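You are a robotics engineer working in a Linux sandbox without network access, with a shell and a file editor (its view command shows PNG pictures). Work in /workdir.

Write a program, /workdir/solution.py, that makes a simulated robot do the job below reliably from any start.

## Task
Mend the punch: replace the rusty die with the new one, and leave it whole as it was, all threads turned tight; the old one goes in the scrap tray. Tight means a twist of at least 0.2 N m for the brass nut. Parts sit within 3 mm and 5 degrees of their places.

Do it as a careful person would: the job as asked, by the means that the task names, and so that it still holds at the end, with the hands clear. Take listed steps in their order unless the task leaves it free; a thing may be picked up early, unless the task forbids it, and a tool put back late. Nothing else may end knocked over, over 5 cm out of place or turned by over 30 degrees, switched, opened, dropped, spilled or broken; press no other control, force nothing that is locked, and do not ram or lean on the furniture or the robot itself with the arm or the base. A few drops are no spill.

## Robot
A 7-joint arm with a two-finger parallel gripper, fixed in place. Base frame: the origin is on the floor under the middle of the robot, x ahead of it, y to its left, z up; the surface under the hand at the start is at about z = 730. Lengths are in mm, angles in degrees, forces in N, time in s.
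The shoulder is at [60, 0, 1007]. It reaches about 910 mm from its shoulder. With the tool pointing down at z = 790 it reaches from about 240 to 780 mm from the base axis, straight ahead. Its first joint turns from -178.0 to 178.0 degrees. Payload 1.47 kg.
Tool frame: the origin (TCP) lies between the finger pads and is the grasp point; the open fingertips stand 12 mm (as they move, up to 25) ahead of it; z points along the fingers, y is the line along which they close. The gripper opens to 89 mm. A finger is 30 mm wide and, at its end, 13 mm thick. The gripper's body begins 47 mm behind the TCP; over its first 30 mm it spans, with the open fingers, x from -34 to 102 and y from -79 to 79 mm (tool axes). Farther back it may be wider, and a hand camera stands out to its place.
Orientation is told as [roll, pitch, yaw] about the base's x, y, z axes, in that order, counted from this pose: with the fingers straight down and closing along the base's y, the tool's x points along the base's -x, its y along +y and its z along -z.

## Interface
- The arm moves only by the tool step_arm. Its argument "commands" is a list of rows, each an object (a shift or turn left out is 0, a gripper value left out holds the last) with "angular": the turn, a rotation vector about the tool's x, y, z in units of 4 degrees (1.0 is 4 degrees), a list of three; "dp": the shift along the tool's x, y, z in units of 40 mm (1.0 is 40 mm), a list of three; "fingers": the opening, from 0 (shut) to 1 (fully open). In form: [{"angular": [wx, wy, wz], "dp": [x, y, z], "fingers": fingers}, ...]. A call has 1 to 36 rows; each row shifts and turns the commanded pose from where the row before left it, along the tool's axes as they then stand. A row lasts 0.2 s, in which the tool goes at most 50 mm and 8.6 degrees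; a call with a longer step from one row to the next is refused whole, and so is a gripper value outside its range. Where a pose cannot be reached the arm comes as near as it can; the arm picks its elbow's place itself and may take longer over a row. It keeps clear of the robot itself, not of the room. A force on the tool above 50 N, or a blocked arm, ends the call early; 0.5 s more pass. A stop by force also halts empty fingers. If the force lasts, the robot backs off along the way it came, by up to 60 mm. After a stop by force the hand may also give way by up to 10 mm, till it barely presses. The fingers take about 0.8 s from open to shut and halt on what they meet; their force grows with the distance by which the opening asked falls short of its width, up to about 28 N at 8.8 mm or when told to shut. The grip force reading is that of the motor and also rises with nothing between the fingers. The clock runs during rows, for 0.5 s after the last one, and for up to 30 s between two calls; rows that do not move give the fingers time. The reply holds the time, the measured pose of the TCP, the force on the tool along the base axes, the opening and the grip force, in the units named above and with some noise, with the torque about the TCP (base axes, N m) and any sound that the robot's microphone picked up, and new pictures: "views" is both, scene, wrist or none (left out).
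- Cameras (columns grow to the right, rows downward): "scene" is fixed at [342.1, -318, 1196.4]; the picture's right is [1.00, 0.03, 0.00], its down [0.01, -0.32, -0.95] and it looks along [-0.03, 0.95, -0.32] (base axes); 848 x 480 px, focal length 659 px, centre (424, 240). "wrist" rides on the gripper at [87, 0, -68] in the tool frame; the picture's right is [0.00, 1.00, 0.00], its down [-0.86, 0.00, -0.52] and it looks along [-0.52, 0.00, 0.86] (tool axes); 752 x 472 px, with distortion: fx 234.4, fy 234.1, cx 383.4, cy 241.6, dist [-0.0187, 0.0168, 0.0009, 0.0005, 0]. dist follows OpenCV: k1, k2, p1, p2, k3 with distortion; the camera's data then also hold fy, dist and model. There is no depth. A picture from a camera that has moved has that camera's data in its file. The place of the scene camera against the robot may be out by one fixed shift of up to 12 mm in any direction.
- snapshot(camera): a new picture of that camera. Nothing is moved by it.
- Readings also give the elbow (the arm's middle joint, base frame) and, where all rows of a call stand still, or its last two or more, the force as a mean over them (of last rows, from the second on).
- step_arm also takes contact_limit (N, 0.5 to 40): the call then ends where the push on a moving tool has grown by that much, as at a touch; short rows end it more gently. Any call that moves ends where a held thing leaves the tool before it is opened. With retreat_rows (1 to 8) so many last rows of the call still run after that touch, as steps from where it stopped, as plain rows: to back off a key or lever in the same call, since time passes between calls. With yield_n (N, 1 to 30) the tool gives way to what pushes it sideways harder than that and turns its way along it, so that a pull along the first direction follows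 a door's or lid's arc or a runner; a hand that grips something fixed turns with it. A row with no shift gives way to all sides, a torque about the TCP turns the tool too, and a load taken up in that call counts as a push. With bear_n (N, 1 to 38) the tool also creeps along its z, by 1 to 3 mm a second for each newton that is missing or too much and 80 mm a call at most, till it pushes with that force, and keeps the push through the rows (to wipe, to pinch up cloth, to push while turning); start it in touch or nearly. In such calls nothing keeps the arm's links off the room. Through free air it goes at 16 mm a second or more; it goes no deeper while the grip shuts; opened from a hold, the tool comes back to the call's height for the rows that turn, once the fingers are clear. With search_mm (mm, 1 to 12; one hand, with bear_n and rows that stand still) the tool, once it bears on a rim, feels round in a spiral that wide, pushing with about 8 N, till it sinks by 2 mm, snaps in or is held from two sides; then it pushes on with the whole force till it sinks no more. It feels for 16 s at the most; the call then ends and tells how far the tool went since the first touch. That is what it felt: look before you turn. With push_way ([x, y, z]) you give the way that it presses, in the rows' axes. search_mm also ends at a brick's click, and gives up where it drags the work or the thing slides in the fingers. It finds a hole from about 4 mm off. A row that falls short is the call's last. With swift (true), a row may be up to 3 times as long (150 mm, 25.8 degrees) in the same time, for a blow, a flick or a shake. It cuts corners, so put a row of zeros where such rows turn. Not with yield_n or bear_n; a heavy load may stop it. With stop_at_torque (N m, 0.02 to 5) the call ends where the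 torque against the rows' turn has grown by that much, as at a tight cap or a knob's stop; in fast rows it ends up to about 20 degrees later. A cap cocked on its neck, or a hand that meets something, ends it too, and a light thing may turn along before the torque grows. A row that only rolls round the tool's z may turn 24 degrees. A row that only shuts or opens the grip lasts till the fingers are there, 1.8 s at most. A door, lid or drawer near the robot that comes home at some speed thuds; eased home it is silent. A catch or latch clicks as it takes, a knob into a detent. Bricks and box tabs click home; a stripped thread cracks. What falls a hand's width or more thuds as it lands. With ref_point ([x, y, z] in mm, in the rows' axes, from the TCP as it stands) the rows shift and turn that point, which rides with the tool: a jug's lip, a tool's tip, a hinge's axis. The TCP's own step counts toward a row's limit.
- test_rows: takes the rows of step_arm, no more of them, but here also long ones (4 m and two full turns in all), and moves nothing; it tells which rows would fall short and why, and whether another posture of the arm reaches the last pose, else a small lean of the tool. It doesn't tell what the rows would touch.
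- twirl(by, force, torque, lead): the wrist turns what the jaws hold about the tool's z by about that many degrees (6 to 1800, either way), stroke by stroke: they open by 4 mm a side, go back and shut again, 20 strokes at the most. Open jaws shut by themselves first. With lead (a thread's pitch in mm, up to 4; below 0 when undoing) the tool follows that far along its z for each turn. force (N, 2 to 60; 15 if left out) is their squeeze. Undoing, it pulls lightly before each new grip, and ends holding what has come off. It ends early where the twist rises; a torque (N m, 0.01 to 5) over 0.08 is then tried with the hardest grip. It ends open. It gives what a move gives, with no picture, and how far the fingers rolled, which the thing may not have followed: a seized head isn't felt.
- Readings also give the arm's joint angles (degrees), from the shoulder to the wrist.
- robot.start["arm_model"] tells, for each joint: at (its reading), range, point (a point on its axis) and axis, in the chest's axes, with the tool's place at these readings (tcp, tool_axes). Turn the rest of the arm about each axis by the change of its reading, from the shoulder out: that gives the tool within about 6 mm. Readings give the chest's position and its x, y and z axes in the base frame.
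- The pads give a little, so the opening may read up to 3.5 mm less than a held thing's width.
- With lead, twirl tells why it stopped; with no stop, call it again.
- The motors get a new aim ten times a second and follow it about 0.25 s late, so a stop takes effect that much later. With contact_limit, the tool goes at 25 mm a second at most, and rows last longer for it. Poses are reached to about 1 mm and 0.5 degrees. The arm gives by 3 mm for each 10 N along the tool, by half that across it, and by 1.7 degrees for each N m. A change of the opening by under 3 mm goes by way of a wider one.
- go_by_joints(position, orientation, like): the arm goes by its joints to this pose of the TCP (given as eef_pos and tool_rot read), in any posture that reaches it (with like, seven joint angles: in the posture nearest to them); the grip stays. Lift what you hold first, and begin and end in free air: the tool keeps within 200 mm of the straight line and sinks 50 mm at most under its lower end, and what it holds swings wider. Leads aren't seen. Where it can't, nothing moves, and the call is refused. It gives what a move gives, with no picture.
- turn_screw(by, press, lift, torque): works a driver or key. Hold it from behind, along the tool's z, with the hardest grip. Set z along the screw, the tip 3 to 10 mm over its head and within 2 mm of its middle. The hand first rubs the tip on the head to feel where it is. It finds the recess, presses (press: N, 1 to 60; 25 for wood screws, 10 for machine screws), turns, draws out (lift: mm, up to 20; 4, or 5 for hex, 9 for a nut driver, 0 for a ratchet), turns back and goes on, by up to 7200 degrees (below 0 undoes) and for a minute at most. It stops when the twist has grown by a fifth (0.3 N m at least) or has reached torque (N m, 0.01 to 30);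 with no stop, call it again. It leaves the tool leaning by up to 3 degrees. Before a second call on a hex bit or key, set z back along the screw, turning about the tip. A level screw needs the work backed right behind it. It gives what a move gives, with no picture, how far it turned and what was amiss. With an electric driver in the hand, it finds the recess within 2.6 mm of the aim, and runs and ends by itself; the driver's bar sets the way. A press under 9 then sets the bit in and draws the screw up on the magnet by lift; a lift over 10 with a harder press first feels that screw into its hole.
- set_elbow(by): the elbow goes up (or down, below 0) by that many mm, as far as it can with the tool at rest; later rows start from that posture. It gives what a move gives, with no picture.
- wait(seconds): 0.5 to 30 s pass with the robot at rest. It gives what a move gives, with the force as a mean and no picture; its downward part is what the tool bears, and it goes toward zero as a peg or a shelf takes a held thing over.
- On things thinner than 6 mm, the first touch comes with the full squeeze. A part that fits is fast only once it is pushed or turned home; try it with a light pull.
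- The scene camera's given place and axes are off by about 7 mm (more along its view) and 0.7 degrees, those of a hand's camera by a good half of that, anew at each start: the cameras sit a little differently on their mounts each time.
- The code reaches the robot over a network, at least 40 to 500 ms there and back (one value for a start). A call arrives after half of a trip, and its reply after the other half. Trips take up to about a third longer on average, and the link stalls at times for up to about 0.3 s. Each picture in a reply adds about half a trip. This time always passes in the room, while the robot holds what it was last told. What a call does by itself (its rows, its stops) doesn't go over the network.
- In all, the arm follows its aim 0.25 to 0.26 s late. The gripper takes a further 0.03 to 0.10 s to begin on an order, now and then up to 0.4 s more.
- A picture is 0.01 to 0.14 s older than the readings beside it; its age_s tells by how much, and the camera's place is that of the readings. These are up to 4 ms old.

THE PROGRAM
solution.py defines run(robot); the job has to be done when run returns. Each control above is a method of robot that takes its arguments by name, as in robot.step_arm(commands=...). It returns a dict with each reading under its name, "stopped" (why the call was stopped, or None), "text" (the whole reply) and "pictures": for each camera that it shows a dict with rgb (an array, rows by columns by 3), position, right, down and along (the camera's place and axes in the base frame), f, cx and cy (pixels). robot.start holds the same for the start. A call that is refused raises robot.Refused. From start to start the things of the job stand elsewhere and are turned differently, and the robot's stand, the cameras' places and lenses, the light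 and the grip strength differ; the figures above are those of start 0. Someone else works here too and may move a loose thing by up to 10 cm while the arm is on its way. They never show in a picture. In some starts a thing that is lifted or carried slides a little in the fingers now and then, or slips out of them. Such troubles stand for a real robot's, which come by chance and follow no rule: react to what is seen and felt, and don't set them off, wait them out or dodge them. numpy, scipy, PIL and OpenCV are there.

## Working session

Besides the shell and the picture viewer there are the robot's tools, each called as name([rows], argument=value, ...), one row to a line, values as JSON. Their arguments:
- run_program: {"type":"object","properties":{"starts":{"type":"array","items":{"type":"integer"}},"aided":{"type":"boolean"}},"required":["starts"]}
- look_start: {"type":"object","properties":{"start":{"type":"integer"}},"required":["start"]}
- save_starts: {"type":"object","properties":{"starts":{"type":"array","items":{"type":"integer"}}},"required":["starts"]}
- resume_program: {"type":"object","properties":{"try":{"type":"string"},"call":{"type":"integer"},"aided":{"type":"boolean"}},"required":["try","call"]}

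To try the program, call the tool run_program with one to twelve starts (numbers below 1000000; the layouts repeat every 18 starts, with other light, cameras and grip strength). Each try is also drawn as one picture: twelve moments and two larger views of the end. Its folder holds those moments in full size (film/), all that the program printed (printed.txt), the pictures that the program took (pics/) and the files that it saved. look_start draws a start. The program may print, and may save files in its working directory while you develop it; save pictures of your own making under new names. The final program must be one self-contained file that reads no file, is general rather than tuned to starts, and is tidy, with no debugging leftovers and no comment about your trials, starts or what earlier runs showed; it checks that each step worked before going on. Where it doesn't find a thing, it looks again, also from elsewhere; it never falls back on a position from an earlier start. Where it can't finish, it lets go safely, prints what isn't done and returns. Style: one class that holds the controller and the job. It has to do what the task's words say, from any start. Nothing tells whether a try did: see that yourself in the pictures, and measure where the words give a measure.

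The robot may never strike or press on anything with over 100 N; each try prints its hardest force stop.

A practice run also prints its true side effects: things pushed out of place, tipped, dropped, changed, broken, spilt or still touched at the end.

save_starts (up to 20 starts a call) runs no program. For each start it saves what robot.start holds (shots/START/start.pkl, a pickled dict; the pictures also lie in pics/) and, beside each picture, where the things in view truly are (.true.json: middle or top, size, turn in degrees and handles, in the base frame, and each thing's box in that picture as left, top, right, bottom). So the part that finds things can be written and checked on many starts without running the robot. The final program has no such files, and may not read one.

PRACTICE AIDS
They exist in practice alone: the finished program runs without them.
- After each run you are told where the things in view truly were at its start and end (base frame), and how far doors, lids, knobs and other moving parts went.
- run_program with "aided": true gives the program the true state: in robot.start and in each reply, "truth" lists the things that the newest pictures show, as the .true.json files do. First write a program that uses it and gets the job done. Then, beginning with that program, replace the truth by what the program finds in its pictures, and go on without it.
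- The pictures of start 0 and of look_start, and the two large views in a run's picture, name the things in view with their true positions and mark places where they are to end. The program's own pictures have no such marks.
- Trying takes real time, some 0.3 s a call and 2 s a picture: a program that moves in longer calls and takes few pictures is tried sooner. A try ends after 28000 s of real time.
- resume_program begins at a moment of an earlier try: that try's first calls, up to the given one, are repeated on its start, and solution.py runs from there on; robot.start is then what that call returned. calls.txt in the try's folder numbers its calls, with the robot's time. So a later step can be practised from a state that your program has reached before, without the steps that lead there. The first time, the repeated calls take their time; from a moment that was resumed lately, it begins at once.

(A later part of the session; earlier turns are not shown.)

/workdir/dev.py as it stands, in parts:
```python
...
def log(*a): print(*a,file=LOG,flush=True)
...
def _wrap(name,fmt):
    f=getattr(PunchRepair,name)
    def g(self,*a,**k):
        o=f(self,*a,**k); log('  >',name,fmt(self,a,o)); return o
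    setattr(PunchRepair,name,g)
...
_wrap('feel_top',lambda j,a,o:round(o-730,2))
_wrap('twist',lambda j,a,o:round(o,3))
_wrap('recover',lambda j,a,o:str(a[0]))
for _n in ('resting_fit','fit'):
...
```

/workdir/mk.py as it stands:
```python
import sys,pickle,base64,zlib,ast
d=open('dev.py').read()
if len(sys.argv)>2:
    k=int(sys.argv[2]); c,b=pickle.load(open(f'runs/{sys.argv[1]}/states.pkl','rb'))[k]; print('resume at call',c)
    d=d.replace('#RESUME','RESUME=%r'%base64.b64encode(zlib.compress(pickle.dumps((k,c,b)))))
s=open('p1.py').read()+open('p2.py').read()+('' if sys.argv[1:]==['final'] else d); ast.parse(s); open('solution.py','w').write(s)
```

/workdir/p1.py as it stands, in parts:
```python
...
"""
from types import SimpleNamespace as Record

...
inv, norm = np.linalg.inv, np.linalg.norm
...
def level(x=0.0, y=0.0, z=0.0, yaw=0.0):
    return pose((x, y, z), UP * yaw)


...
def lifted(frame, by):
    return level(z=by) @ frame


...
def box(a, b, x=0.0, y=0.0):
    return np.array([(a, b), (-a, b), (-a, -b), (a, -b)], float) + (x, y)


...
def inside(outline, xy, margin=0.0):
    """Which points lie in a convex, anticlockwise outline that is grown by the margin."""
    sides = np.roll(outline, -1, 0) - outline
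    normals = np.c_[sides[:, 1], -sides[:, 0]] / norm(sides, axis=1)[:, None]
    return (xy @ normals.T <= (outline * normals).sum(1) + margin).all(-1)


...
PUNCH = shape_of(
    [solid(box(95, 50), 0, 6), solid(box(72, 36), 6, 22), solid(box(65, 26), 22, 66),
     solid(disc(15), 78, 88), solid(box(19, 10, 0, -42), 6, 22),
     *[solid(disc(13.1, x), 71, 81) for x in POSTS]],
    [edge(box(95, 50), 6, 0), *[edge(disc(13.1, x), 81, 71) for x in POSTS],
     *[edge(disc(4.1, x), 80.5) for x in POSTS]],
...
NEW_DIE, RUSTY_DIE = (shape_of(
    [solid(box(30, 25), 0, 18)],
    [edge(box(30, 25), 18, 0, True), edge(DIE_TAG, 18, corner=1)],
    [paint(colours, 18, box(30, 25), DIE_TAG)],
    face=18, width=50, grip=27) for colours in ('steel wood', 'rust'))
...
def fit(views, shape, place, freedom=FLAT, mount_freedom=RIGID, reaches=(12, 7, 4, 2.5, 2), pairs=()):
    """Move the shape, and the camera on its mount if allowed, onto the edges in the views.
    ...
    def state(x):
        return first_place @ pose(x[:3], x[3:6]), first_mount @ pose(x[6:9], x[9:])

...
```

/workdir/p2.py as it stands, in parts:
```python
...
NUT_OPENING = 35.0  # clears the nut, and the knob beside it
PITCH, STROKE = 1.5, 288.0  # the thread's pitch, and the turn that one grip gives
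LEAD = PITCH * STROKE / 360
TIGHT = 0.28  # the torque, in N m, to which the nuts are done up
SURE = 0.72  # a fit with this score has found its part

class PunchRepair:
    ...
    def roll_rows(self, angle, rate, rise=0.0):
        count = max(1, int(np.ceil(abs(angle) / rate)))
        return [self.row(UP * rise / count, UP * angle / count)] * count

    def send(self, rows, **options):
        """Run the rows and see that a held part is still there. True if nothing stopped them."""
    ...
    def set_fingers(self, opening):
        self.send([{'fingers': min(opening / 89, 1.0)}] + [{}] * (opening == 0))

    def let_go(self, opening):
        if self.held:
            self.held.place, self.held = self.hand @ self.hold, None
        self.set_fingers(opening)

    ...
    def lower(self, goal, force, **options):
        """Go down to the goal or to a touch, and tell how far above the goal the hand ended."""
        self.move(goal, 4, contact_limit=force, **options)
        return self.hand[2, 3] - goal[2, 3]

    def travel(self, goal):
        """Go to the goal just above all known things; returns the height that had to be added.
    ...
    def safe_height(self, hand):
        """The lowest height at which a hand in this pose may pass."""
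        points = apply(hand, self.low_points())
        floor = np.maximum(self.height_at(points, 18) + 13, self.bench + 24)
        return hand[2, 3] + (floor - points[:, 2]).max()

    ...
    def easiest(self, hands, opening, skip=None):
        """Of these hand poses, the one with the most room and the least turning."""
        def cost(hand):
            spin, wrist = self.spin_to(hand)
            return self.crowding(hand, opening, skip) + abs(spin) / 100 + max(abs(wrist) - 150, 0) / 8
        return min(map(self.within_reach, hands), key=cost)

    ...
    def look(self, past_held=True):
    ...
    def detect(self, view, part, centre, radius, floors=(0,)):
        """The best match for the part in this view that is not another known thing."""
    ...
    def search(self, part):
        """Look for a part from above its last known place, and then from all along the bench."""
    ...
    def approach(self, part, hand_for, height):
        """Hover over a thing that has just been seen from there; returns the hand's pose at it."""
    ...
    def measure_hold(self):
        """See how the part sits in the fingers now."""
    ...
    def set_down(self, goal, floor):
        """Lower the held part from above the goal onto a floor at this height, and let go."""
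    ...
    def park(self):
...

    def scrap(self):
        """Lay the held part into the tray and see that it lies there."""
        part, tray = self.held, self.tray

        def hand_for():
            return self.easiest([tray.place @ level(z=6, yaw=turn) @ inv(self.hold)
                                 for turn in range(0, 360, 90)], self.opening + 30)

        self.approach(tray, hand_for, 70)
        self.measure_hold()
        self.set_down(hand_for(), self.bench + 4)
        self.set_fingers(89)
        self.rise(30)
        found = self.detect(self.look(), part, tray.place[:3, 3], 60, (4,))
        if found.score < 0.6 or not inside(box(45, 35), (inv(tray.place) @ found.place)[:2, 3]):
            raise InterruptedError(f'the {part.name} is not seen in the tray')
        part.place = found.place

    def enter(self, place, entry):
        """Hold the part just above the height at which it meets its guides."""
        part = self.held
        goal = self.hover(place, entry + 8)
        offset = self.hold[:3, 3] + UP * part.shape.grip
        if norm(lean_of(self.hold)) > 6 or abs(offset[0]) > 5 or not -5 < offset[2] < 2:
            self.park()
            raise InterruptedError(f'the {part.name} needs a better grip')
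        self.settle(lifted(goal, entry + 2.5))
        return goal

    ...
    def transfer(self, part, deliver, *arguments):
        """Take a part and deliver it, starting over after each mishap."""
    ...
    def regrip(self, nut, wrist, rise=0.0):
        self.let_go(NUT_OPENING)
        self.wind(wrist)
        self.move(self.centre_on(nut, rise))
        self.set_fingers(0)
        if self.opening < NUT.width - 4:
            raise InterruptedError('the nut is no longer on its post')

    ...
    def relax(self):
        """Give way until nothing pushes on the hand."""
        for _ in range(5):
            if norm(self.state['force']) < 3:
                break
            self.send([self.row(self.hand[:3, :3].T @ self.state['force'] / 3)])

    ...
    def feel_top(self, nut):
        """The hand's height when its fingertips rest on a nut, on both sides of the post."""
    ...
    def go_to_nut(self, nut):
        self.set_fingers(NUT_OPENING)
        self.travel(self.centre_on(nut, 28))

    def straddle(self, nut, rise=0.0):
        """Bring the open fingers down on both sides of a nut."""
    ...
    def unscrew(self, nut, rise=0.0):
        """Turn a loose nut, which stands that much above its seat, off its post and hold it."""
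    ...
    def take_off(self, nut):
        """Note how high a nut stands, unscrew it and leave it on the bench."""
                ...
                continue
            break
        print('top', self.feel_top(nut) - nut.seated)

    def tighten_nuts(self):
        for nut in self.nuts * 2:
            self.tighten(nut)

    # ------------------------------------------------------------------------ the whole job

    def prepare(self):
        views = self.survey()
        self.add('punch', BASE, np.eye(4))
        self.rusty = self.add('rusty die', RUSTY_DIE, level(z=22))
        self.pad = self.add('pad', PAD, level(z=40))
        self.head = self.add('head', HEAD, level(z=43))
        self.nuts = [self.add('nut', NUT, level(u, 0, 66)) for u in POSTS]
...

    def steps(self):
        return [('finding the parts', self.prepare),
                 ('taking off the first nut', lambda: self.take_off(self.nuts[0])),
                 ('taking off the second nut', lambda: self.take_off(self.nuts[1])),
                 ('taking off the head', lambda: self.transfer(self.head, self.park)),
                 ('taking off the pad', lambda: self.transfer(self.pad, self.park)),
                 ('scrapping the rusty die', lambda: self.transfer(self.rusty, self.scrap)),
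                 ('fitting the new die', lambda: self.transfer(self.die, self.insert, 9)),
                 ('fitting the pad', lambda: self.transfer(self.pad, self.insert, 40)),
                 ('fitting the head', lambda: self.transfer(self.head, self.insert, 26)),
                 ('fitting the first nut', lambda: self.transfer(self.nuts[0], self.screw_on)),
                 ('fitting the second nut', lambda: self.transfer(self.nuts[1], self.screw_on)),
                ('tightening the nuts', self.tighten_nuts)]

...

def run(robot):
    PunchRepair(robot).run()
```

```bash
cd /workdir && python - <<'E'
s=open('p2.py').read()
a=s.index("        for _ in range(5):\n            rise = self.feel_top"); b=s.index("    # ------------------------------------------------------------------------ the whole job")
new='''        for tolerance in (0.45, 0.45, 0.45, 0.45, 0.8, 1.2):
            rise = self.feel_top(nut) - nut.seated
            if rise < -3:
                nut.place = None
                raise InterruptedError('a nut has not stayed on its post')
            if rise < tolerance:
                nut.place = nut.home
                return
            self.straddle(nut, rise)
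            depth = 0.92 * (rise - 0.2)
            strokes = int(np.ceil(depth / LEAD))
            for count in range(strokes):
                self.regrip(nut, -145, rise - depth * count / strokes)
                self.send(self.roll_rows(-360 * depth / PITCH / strokes, 23, -depth / strokes - 0.5))
        self.unscrew(nut, rise)
        raise InterruptedError('a nut does not run down its thread')

    def tighten(self, nut):
        """Do a nut up until it bears more than the torque asked, and on as far as the grip holds."""
        self.go_to_nut(nut)
        self.straddle(nut)
        for torque in (0.28, 0.28, 0.28, 0.25, 0.23):
            self.regrip(nut, -90)
            self.send(self.roll_rows(-108, 3), stop_at_torque=torque)
            if 'torque' in (self.state['stopped'] or ''):
                self.send(self.roll_rows(-36, 3))
                self.set_fingers(NUT_OPENING)
                self.rise(28)
                return
        raise RuntimeError('a nut does not get tight')

    def tighten_nuts(self):
        for nut in self.nuts * 2:
            self.tighten(nut)

'''
s=s[:a]+new+s[b:]
s=s.replace("TIGHT = 0.28  # the torque, in N m, to which the nuts are done up\n","")
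s=s.replace("self.bench + 24)","self.bench + 36)")
a=s.index("    def steps(self):"); b=s.index("def run(robot):")
new='''    def inspect(self):
        """See that the old die is still in the tray and the punch whole, and take the hand away."""
        self.set_fingers(89)
        self.approach(self.tray, lambda: self.tray_pose(np.eye(4)), 100)
        if not self.in_tray(self.rusty):
            self.transfer(self.rusty, self.scrap)
        for yaw in (90, 0, 180):
            self.travel(self.punch @ level(0, 0, 165, yaw))
            if fit([self.look()], PUNCH, self.punch).score > SURE:
                return
        raise RuntimeError('the punch does not look as it did')

    def steps(self):
        return [('finding the parts', self.prepare),
                ('taking off the first nut', lambda: self.take_off(self.nuts[0])),
                ('taking off the second nut', lambda: self.take_off(self.nuts[1])),
                ('taking off the head', lambda: self.transfer(self.head, self.park)),
                ('taking off the pad', lambda: self.transfer(self.pad, self.park)),
                ('scrapping the rusty die', lambda: self.transfer(self.rusty, self.scrap)),
                ('fitting the new die', lambda: self.transfer(self.die, self.insert, 9)),
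                ('fitting the pad', lambda: self.transfer(self.pad, self.insert, 40)),
                ('fitting the head', lambda: self.transfer(self.head, self.insert, 26)),
                ('fitting the first nut', lambda: self.transfer(self.nuts[0], self.screw_on)),
                ('fitting the second nut', lambda: self.transfer(self.nuts[1], self.screw_on)),
                ('tightening the nuts', self.tighten_nuts),
                ('the last check', self.inspect)]

    def withdraw(self):
        """Put down what is held, and lift the open hand clear."""
        with suppress(InterruptedError, RuntimeError, self.robot.Refused):
            if self.held:
                self.park()
        with suppress(InterruptedError, self.robot.Refused):
            if self.held:
                self.lower(lifted(self.hand, -150), 3)
            self.let_go(self.opening + 9)
            self.rise(60)

    def run(self):
        steps = self.steps()
        for number, (_, step) in enumerate(steps):
            try:
                step()
            except (InterruptedError, RuntimeError, self.robot.Refused) as problem:
                self.withdraw()
                print(f'Stopped: {problem}. Not done: {", ".join(name for name, _ in steps[number:])}.')
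                return
        print('The punch has its new die, and the rusty one is in the scrap tray.')


'''
s=s[:a]+new+s[b:]
a=s.index("    def scrap(self):"); b=s.index("    def enter(self, place, entry):")
new='''    def tray_pose(self, hold):
        """The pose of the hand that brings a part, held like this, to the floor of the tray."""
        return self.easiest([self.tray.place @ level(z=6, yaw=turn) @ inv(hold)
                             for turn in range(0, 360, 90)], min(self.opening + 30, 89))

    def in_tray(self, part):
        found = self.detect(self.look(), part, self.tray.place[:3, 3], 60, (4,))
        if found.score < 0.6 or not inside(box(45, 35), (inv(self.tray.place) @ found.place)[:2, 3]):
            return False
        part.place = found.place
        return True

    def scrap(self):
        """Lay the held part into the tray and see that it lies there."""
        part = self.held
        self.approach(self.tray, lambda: self.tray_pose(self.hold), 70)
        self.measure_hold()
        self.set_down(self.tray_pose(self.hold), self.bench + 4)
        self.set_fingers(89)
        self.rise(30)
        if not self.in_tray(part):
            raise InterruptedError(f'the {part.name} is not seen in the tray')

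'''
s=s[:a]+new+s[b:]
s=s.replace("self.tray_pose(np.eye(4)), 100)","self.tray_pose(level(z=-RUSTY_DIE.grip)), 70)")
open('p2.py','w').write(s)
p=open('p1.py').read()
p=p.replace("from types import SimpleNamespace as Record","from contextlib import suppress\nfrom types import SimpleNamespace as Record")
open('p1.py','w').write(p)
d=open('dev.py').read()
d=d.replace("_wrap('twist',lambda j,a,o:round(o,3))\n","")
open('dev.py','w').write(d)
E
python mk.py
```

```text
(no output)
```

run_program(starts=[0,1,2,5,6,7,8,10], aided=true)

```text
start 0: the program ran to its end; ended at 936 s after 551 calls; force stops 0; side effects: none; picture: runs/027_start0/film.png
truly, at the start (base frame, mm): die middle [464.0, 469.0, 739.0], turned -152.0 degrees; stripper pad middle [304.0, 431.0, 777.0], turned -45.0 degrees; punch head middle [304.0, 431.0, 795.0], turned -45.0 degrees; brass nut middle [269.0, 467.0, 803.0], turned -45.0 degrees; brass nut middle [339.0, 396.0, 803.0], turned -45.0 degrees; rusty die middle [304.0, 431.0, 761.0], turned -45.0 degrees; scrap tray top [205.0, 686.0, 734.0], turned -45.0 degrees
truly, at the end (base frame, mm): die middle [304.0, 431.0, 761.0], turned -45.0 degrees; stripper pad middle [304.0, 431.0, 777.0], turned -45.0 degrees; punch head middle [304.0, 431.0, 795.0], turned -45.0 degrees; brass nut middle [269.0, 467.0, 803.0], turned -114.0 degrees; brass nut middle [339.0, 396.0, 803.0], turned 168.0 degrees; rusty die middle [205.0, 686.0, 743.0], turned 46.0 degrees; scrap tray top [205.0, 686.0, 734.0], turned -45.0 degrees; scrap tray middle [205.0, 686.0, 745.0], turned -45.0 degrees; leaflet middle [579.0, 583.0, 863.0], turned -47.0 degrees
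The punch has its new die, and the rusty one is in the scrap tray.

start 1: the program ran to its end; ended at 1138 s after 548 calls; force stops 0; side effects: none; picture: runs/027_start1/film.png
truly, at the start (base frame, mm): die middle [387.0, 403.0, 739.0], turned 139.0 degrees; stripper pad middle [198.0, 537.0, 777.0], turned -45.0 degrees; punch head middle [198.0, 537.0, 795.0], turned -45.0 degrees; brass nut middle [163.0, 573.0, 803.0], turned -45.0 degrees; brass nut middle [233.0, 502.0, 803.0], turned -45.0 degrees; rusty die middle [198.0, 537.0, 761.0], turned -45.0 degrees; scrap tray top [302.0, 623.0, 734.0], turned -130.0 degrees; scrap tray middle [302.0, 623.0, 745.0], turned -130.0 degrees
truly, at the end (base frame, mm): die middle [198.0, 538.0, 761.0], turned -45.0 degrees; stripper pad middle [197.0, 537.0, 777.0], turned -45.0 degrees; punch head middle [197.0, 538.0, 795.0], turned -45.0 degrees; brass nut middle [163.0, 573.0, 803.0], turned 110.0 degrees; brass nut middle [233.0, 502.0, 803.0], turned -127.0 degrees; rusty die middle [301.0, 625.0, 743.0], turned -40.0 degrees; scrap tray top [302.0, 623.0, 734.0], turned -130.0 degrees; scrap tray middle [302.0, 623.0, 745.0], turned -130.0 degrees; leaflet middle [482.0, 773.0, 863.0], turned -40.0 degrees
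The punch has its new die, and the rusty one is in the scrap tray.

start 2: the program ran to its end; ended at 922 s after 555 calls; force stops 0; side effects: none; picture: runs/027_start2/film.png
truly, at the start (base frame, mm): die middle [340.0, 408.0, 739.0], turned -115.0 degrees; stripper pad middle [163.0, 502.0, 777.0], turned -45.0 degrees; punch head middle [163.0, 502.0, 795.0], turned -45.0 degrees; brass nut middle [127.0, 537.0, 803.0], turned -45.0 degrees; brass nut middle [198.0, 467.0, 803.0], turned -45.0 degrees; rusty die middle [163.0, 502.0, 761.0], turned -45.0 degrees; scrap tray top [63.0, 757.0, 734.0], turned -45.0 degrees
truly, at the end (base frame, mm): die middle [162.0, 503.0, 761.0], turned -45.0 degrees; stripper pad middle [163.0, 502.0, 777.0], turned -45.0 degrees; punch head middle [162.0, 502.0, 795.0], turned -45.0 degrees; brass nut middle [127.0, 537.0, 803.0], turned -96.0 degrees; brass nut middle [198.0, 467.0, 803.0], turned -151.0 degrees; rusty die middle [64.0, 759.0, 743.0], turned 45.0 degrees; scrap tray top [64.0, 757.0, 734.0], turned -45.0 degrees; leaflet middle [416.0, 669.0, 863.0], turned -56.0 degrees; scrap tray middle [64.0, 757.0, 745.0], turned -45.0 degrees
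The punch has its new die, and the rusty one is in the scrap tray.

start 5: the program ran to its end; ended at 1048 s after 524 calls; force stops 0; side effects: none; picture: runs/027_start5/film.png
truly, at the start (base frame, mm): die middle [519.0, 403.0, 739.0], turned 50.0 degrees; stripper pad middle [304.0, 431.0, 777.0], turned -45.0 degrees; punch head middle [304.0, 431.0, 795.0], turned -45.0 degrees; brass nut middle [269.0, 467.0, 803.0], turned -45.0 degrees; brass nut middle [339.0, 396.0, 803.0], turned -45.0 degrees; rusty die middle [304.0, 431.0, 761.0], turned -45.0 degrees; scrap tray top [205.0, 686.0, 734.0], turned -45.0 degrees
truly, at the end (base frame, mm): die middle [305.0, 431.0, 761.0], turned -45.0 degrees; stripper pad middle [305.0, 431.0, 777.0], turned -45.0 degrees; punch head middle [304.0, 431.0, 795.0], turned -45.0 degrees; brass nut middle [269.0, 467.0, 803.0], turned 111.0 degrees; brass nut middle [339.0, 396.0, 803.0], turned -156.0 degrees; rusty die middle [205.0, 685.0, 743.0], turned -135.0 degrees; scrap tray top [205.0, 686.0, 734.0], turned -45.0 degrees; scrap tray middle [205.0, 686.0, 745.0], turned -45.0 degrees; leaflet middle [596.0, 634.0, 863.0], turned -41.0 degrees
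The punch has its new die, and the rusty one is in the scrap tray.

start 6: the program ran to its end; ended at 1092 s after 567 calls; force stops 0; side effects: none; picture: runs/027_start6/film.png
truly, at the start (base frame, mm): die middle [461.0, 437.0, 739.0], turned -70.0 degrees; stripper pad middle [198.0, 537.0, 777.0], turned -45.0 degrees; punch head middle [198.0, 537.0, 795.0], turned -45.0 degrees; brass nut middle [163.0, 573.0, 803.0], turned -45.0 degrees; brass nut middle [233.0, 502.0, 803.0], turned -45.0 degrees; rusty die middle [198.0, 537.0, 761.0], turned -45.0 degrees; scrap tray top [99.0, 792.0, 734.0], turned -45.0 degrees
truly, at the end (base frame, mm): die middle [198.0, 537.0, 761.0], turned -45.0 degrees; stripper pad middle [198.0, 538.0, 777.0], turned -45.0 degrees; punch head middle [198.0, 538.0, 795.0], turned -45.0 degrees; brass nut middle [163.0, 573.0, 803.0], turned 141.0 degrees; brass nut middle [233.0, 502.0, 803.0], turned -98.0 degrees; rusty die middle [98.0, 802.0, 743.0], turned -43.0 degrees; scrap tray top [99.0, 792.0, 734.0], turned -45.0 degrees; leaflet middle [432.0, 707.0, 863.0], turned -47.0 degrees; scrap tray middle [99.0, 792.0, 745.0], turned -45.0 degrees
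The punch has its new die, and the rusty one is in the scrap tray.

start 7: the program ran to its end; ended at 989 s after 549 calls; force stops 0; side effects: none; picture: runs/027_start7/film.png
truly, at the start (base frame, mm): die middle [378.0, 385.0, 739.0], turned -40.0 degrees; stripper pad middle [163.0, 502.0, 777.0], turned -45.0 degrees; punch head middle [163.0, 502.0, 795.0], turned -45.0 degrees; brass nut middle [127.0, 537.0, 803.0], turned -45.0 degrees; brass nut middle [198.0, 467.0, 803.0], turned -45.0 degrees; rusty die middle [163.0, 502.0, 761.0], turned -45.0 degrees; scrap tray top [64.0, 757.0, 734.0], turned -45.0 degrees
truly, at the end (base frame, mm): die middle [163.0, 501.0, 761.0], turned -45.0 degrees; stripper pad middle [163.0, 501.0, 777.0], turned -45.0 degrees; punch head middle [163.0, 502.0, 795.0], turned -45.0 degrees; brass nut middle [127.0, 537.0, 803.0], turned -158.0 degrees; brass nut middle [198.0, 467.0, 803.0], turned -152.0 degrees; rusty die middle [66.0, 761.0, 743.0], turned -135.0 degrees; scrap tray top [64.0, 757.0, 734.0], turned -45.0 degrees; scrap tray middle [64.0, 757.0, 745.0], turned -45.0 degrees; leaflet middle [377.0, 744.0, 863.0], turned -41.0 degrees
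The punch has its new die, and the rusty one is in the scrap tray.

start 8: the program ran to its end; ended at 975 s after 521 calls; force stops 0; side effects: none; picture: runs/027_start8/film.png
truly, at the start (base frame, mm): die middle [201.0, 321.0, 739.0], turned -84.0 degrees; stripper pad middle [233.0, 431.0, 777.0], turned -45.0 degrees; punch head middle [233.0, 431.0, 795.0], turned -45.0 degrees; brass nut middle [198.0, 467.0, 803.0], turned -45.0 degrees; brass nut middle [269.0, 396.0, 803.0], turned -45.0 degrees; rusty die middle [233.0, 431.0, 761.0], turned -45.0 degrees; scrap tray top [134.0, 686.0, 734.0], turned -45.0 degrees; scrap tray middle [134.0, 686.0, 745.0], turned -45.0 degrees
truly, at the end (base frame, mm): die middle [233.0, 431.0, 761.0], turned -45.0 degrees; stripper pad middle [233.0, 432.0, 777.0], turned -45.0 degrees; punch head middle [234.0, 431.0, 795.0], turned -45.0 degrees; brass nut middle [198.0, 467.0, 803.0], turned 136.0 degrees; brass nut middle [269.0, 396.0, 803.0], turned -160.0 degrees; rusty die middle [136.0, 686.0, 743.0], turned -135.0 degrees; scrap tray top [134.0, 686.0, 734.0], turned -45.0 degrees; scrap tray middle [134.0, 686.0, 745.0], turned -45.0 degrees; leaflet middle [469.0, 694.0, 863.0], turned -44.0 degrees
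The punch has its new die, and the rusty one is in the scrap tray.

start 10: the program ran to its end; ended at 895 s after 526 calls; force stops 0; side effects: none; picture: runs/027_start10/film.png
truly, at the start (base frame, mm): die middle [524.0, 95.0, 739.0], turned 126.0 degrees; stripper pad middle [420.0, 240.0, 777.0], turned -90.0 degrees; punch head middle [420.0, 240.0, 795.0], turned -90.0 degrees; brass nut middle [420.0, 290.0, 803.0], turned -90.0 degrees; brass nut middle [420.0, 190.0, 803.0], turned -90.0 degrees; rusty die middle [420.0, 240.0, 761.0], turned -90.0 degrees; scrap tray top [530.0, 490.0, 734.0], turned -90.0 degrees; leaflet middle [739.0, 271.0, 863.0], turned -86.0 degrees
truly, at the end (base frame, mm): die middle [421.0, 239.0, 761.0], turned -90.0 degrees; stripper pad middle [420.0, 240.0, 777.0], turned -90.0 degrees; punch head middle [420.0, 240.0, 795.0], turned -90.0 degrees; brass nut middle [420.0, 290.0, 803.0], turned -128.0 degrees; brass nut middle [420.0, 190.0, 803.0], turned -142.0 degrees; rusty die middle [530.0, 491.0, 743.0], turned -1.0 degrees; scrap tray top [530.0, 490.0, 734.0], turned -90.0 degrees; scrap tray middle [530.0, 490.0, 745.0], turned -90.0 degrees; leaflet middle [739.0, 271.0, 863.0], turned -86.0 degrees
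The punch has its new die, and the rusty one is in the scrap tray.
```

```bash
cd /workdir; for r in runs/027*; do echo $r; grep "tighten n" $r/log.txt | awk '{printf "%s%s ", $4, ($0 ~ /STOP/ ? "S" : "")} END {print ""}'; grep "feel_top [0-9]" $r/log.txt | awk '{printf "%s ", $3} END {print ""}'; grep "measure_hold ('" $r/log.txt | awk -F"'" '{printf "%s ", $2} END {print ""}' | sed 's/\.0//g'; grep "> recover\|fit inspect\|rusty die'" $r/log.txt | cut -c1-100; done
```

```text
runs/027_start0
n36 n36S n12 n36S n12 n36S n12 n36S n12 
106.2 105.9 113.6 108.0 106.7 106.5 113.5 107.8 106.7 106.3 
(1.2,0,-29.6|0,t0.7) (1.4,-0.3,-29.4|0,t0.7) (-0.7,-0.2,-35|-0.1,t0.4) (1.4,-0.3,-26.4|0.1,t0.3) (0.1,0.1,-34.2|-0.2,t0.4) (0.2,0.4,-27.9|179.9,t0.2) (0.2,0.5,-27.1|179.9,t0.1) (-0.2,0.2,-37.2|179.8,t0.1) (0.5,0,-28.9|0,t0) (-1.9,0,-28.2|-0,t0.4) 
  > approach ('rusty die', '(-0.5,0.1,22.0|0.2,t0.0)')
  > detect ('rusty die', ((4,),), '(-250.0,109.8,4.0|90.6,t0.0)', 0.93)
  > detect ('rusty die', ((4,),), '(-249.8,110.4,4.0|90.5,t0.0)', 0.97)
  > fit inspect (0.0,0.2,0.0|-0.1,t0.0) 0.92
runs/027_start1
n36 n36S n12 n36 n36S n12 n36S n12 n36S n12 
106.1 106.1 113.5 108.2 106.5 113.7 107.7 106.8 106.5 
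(-0.5,-0.4,-26.9|0,t0) (0.5,-0.3,-29.5|0,t0.5) (-0.2,0.1,-37.3|-0,t0.4) (1.5,-0.1,-26.3|0.1,t0.3) (-0.7,-0,-27.9|0.1,t0.4) (1.2,0.1,-28.1|179.9,t0.1) (-0.2,-0.5,-24.5|-180,t1.6) (-0,-0.8,-35.8|179.9,t0.2) (-1.6,-0.6,-27.4|0,t0.1) (-0.4,-0.3,-27.6|-0,t0) 
  > approach ('rusty die', '(0.2,-0.3,22.0|0.1,t0.0)')
  > detect ('rusty die', ((4,),), '(11.1,134.0,4.0|4.9,t0.0)', 0.96)
  > detect ('rusty die', ((4,),), '(11.1,134.1,4.0|5.0,t0.0)', 0.96)
  > fit inspect (0.0,-0.2,0.0|-0.0,t0.0) 0.91
runs/027_start10
n36 n36S n12 n36S n12 n36S n12 n36S n12 
105.8 105.9 113.6 107.9 106.2 113.7 107.8 106.5 106.3 
(-0.2,-0.1,-28.6|0,t1.4) (-1.2,-0.4,-27.3|-0,t0) (0.1,-0.3,-36.5|0.1,t0.2) (0.4,0,-26.1|0.2,t0.3) (-1.2,0.2,-26.7|0.3,t0.3) (1,-0.4,-28|-179.8,t0.1) (-0.5,-0.2,-25.3|-0.2,t0.1) (-0.1,-0.2,-35.9|-0.1,t0.4) (0.5,0,-27.9|-0,t0.4) (0.3,-0,-28.1|-0,t0.4) 
  > approach ('rusty die', '(0.4,0.3,22.0|0.2,t0.0)')
  > detect ('rusty die', ((4,),), '(-250.4,110.4,4.0|89.4,t0.0)', 0.95)
  > detect ('rusty die', ((4,),), '(-250.5,110.1,4.0|89.5,t0.0)', 0.95)
  > fit inspect (-0.2,-0.0,0.0|-0.0,t0.0) 0.92
runs/027_start2
n36 n36 n36S n12 n36S n12 n36S n12 n36S n12 
106.2 106.1 113.9 107.8 106.6 113.4 108.1 106.8 106.5 
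(-0.5,-0.2,-27.5|-0,t0) (-0.4,0.1,-27|0,t0.1) (0.3,0.3,-36.8|-0.2,t0.5) (0.6,0.1,-27|-0.1,t0.4) (0.5,-0.2,-28.3|-0.1,t0.4) (1.1,-0,-27.1|-0.1,t0.5) (0.7,-0,-25.2|0.2,t0) (-0.3,-0.1,-35.9|0.1,t0.3) (0.5,-0.3,-28|-0,t0.3) (0.8,-0.2,-26.9|0,t0.2) 
  > approach ('rusty die', '(-0.2,-0.1,22.0|0.2,t0.0)')
  > detect ('rusty die', ((4,),), '(-251.1,111.6,4.0|90.3,t0.0)', 0.93)
  > detect ('rusty die', ((4,),), '(-251.2,112.1,4.0|90.3,t0.0)', 0.95)
  > fit inspect (0.1,-0.2,0.0|0.1,t0.0) 0.93
runs/027_start5
n36S n12 n36S n12 n36S n12 n36S n12 
106.1 106.1 113.7 107.9 106.9 106.2 113.7 107.9 106.9 106.2 
(-1.9,-0.3,-27.4|-0,t0) (0,0.2,-27.2|0,t0) (0.2,-0,-36.7|-0.2,t0.2) (-1.1,0.2,-25.6|-0,t0.1) (-0.3,0,-28|0.1,t0.2) (-0.4,-0.1,-27.8|-179.6,t0.3) (0.1,-0.2,-25.2|-180,t0.2) (0.7,-0.5,-35.5|179.9,t0.2) (1.1,0.1,-27.6|-0,t0.3) (-0.1,-0.1,-28.8|0,t0.1) 
  > approach ('rusty die', '(-0.1,0.2,22.0|-0.3,t0.0)')
  > detect ('rusty die', ((4,),), '(-249.1,109.8,4.0|-90.1,t0.0)', 0.96)
  > detect ('rusty die', ((4,),), '(-248.9,109.8,4.0|-90.2,t0.0)', 0.95)
  > fit inspect (-0.0,-0.0,0.0|0.1,t0.0) 0.92
runs/027_start6
n36 n36S n12 n36S n12 n36S n12 n36S n12 
106.1 106.0 113.5 107.9 107.0 106.2 113.6 108.0 106.6 106.2 
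(0.1,-0.2,-27.4|0,t0) (-1.5,-0.2,-27.4|0,t0) (-0.2,-0.1,-36.2|0.2,t0.1) (1.3,-0.3,-26.1|0.2,t0.5) (1.4,-0.8,-27.8|0.2,t0.4) (1.6,-0,-28.3|-179.9,t0.4) (0.4,-0.1,-28.8|-179.9,t0.4) (-0.4,-0.1,-35.9|179.9,t0.2) (-0.3,0,-27.6|-0,t0) (-0.6,-0.2,-27.1|-0,t0.4) 
  > approach ('rusty die', '(-0.0,-0.1,22.0|-0.1,t0.0)')
  > detect ('rusty die', ((4,),), '(-257.3,117.0,4.0|1.5,t0.0)', 0.96)
  > detect ('rusty die', ((4,),), '(-256.9,117.0,4.0|1.6,t0.0)', 0.95)
  > fit inspect (0.0,0.2,0.0|0.0,t0.0) 0.93
runs/027_start7
n36 n36S n12 n36 n36S n12 n36S n12 n36S n12 
106.0 106.2 113.7 107.6 106.7 106.4 113.7 108.0 106.8 106.5 
(0.2,-0.3,-27.1|0,t0) (-0.7,-0.5,-27.2|-0,t0) (0.9,-0.3,-36.4|0.2,t0.2) (0.5,-0.3,-26.3|-0.3,t0.1) (1.6,0.1,-28|-0.1,t0.3) (-0.8,0,-27.2|180,t0.1) (0.7,0.3,-24.7|179.7,t0.2) (0.2,0.3,-36.2|179.7,t0.2) (-0.7,-0.6,-27.4|-0,t0.3) (-0.8,-0.6,-27.9|0,t0.2) 
  > approach ('rusty die', '(0.2,0.3,22.0|0.3,t0.0)')
  > detect ('rusty die', ((4,),), '(-251.5,114.4,4.0|-90.0,t0.0)', 0.94)
  > detect ('rusty die', ((4,),), '(-251.6,114.4,4.0|-89.8,t0.0)', 0.94)
  > fit inspect (0.2,0.0,0.0|-0.1,t0.0) 0.92
runs/027_start8
n36 n36S n12 n36S n12 n36S n12 n36S n12 
106.1 106.0 113.6 108.0 106.5 113.4 108.0 106.7 106.3 
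(-0.9,-0.4,-27.4|0,t0.1) (-0.6,-0.1,-27.2|0,t0.1) (0.1,-0.2,-35.3|0.2,t0.1) (1.2,0.4,-26.2|0.1,t0.8) (1,-0.2,-27.9|0.1,t0.5) (0.9,-0.3,-26.7|179.9,t0.6) (-0.6,-0.3,-26.3|179.9,t0.3) (-0.3,-0.2,-37.3|179.9,t0.4) (0.1,-0.2,-27.1|0,t0.3) (0.3,-0.6,-27.9|0,t0.3) 
  > approach ('rusty die', '(-0.3,-0.6,22.0|0.1,t0.0)')
  > detect ('rusty die', ((4,),), '(-249.1,111.3,4.0|-90.0,t0.0)', 0.96)
  > detect ('rusty die', ((4,),), '(-249.3,111.0,4.0|-90.0,t0.0)', 0.95)
  > fit inspect (0.1,-0.1,0.0|0.0,t0.0) 0.92
```

View /workdir/runs/027_start0/film.png

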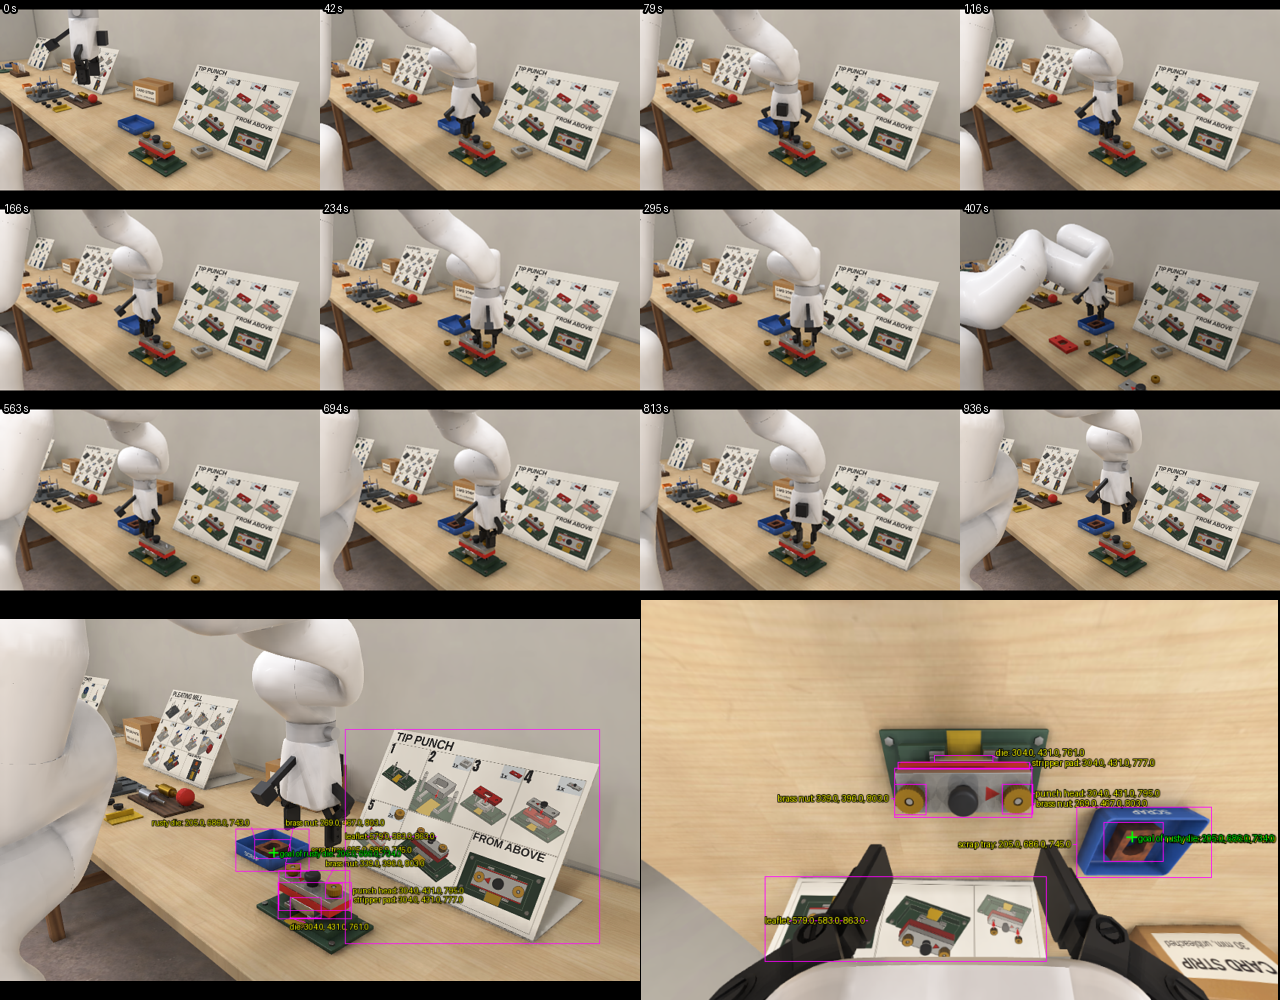

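```bash
cd /workdir && cat > sm.py <<'E'
import sys,glob,re
for r in sorted(glob.glob(f'runs/{sys.argv[1]}*')):
    L=open(r+'/log.txt').read().split('\n')
    t=' '.join('S' if 'STOP' in l else '-' for l in L if re.search(r'tighten n36',l))
    tops=[float(l.split()[2]) for l in L if re.search(r'> feel_top \d',l)]
    holds=[re.sub(r'\.0','',l.split("'")[1]) for l in L if "measure_hold ('" in l]
    odd=[h for h in holds if abs(float(h[1:].split(',')[0]))>2.5 or float(h.split('t')[1][:-1])>3]
    fm=max((sum(float(x)**2 for x in m.groups())**.5,l[:60]) for l in L for m in [re.search(r' F (\S+) (\S+) (\S+) Tz',l)] if m and 'braced' not in l)
    low=[l.strip()[2:60] for l in L if re.search(r'> (resting_)?fit (approach|insert|inspect|survey)',l) and float(l.split()[-1])<0.8]
    print(r[5:],'|',t,'|',tops[:2],len(tops),'| braced',sum('braced_stroke n3' in l for l in L),'| Fmax %.0f %s'%(fm[0],fm[1].split()[2]),'|',odd,low)
    n=0
    for l in L:
        if l.startswith('#'): n=l.split()[0]
        if '> recover' in l or 'passed its limit' in l or 'blocked' in l or 'microphone' in l or 'sound' in l or ('STOP' in l and not re.search('touch|torque grew',l)): print('    ',n,l[:220])
E
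python sm.py 027
```

```text
027_start0 | - S S S S | [106.2, 105.9] 10 | braced 1 | Fmax 6 take_off.unscrew | [] []
027_start1 | - S - S S S | [106.1, 106.1] 9 | braced 1 | Fmax 5 take_off.unscrew | [] ['resting_fit approach (-263.9,-79.6,0.0|-179.2,t0.0) 0.03']
027_start10 | - S S S S | [105.8, 105.9] 9 | braced 1 | Fmax 6 screw_on | [] ['resting_fit approach (-150.1,-0.2,0.0|0.1,t0.0) 0.0']
027_start2 | - - S S S S | [106.2, 106.1] 9 | braced 1 | Fmax 5 screw_on | [] []
027_start5 | S S S S | [106.1, 106.1] 10 | braced 0 | Fmax 8 take_off.unscrew | [] ['resting_fit approach (-151.0,-1.4,0.0|-0.3,t0.0) 0.0']
027_start6 | - S S S S | [106.1, 106.0] 10 | braced 1 | Fmax 7 screw_on | [] ['resting_fit approach (-151.1,-58.3,0.0|-0.0,t0.0) 0.38', 'resting_fit approach (-148.8,-57.0,0.0|44.9,t0.0) 0.0']
027_start7 | - S - S S S | [106.0, 106.2] 10 | braced 1 | Fmax 7 take_off.loosen | [] ['resting_fit approach (-152.5,-13.4,0.0|-0.2,t0.0) 0.0']
027_start8 | - S S S S | [106.1, 106.0] 9 | braced 1 | Fmax 6 screw_on | [] []
```

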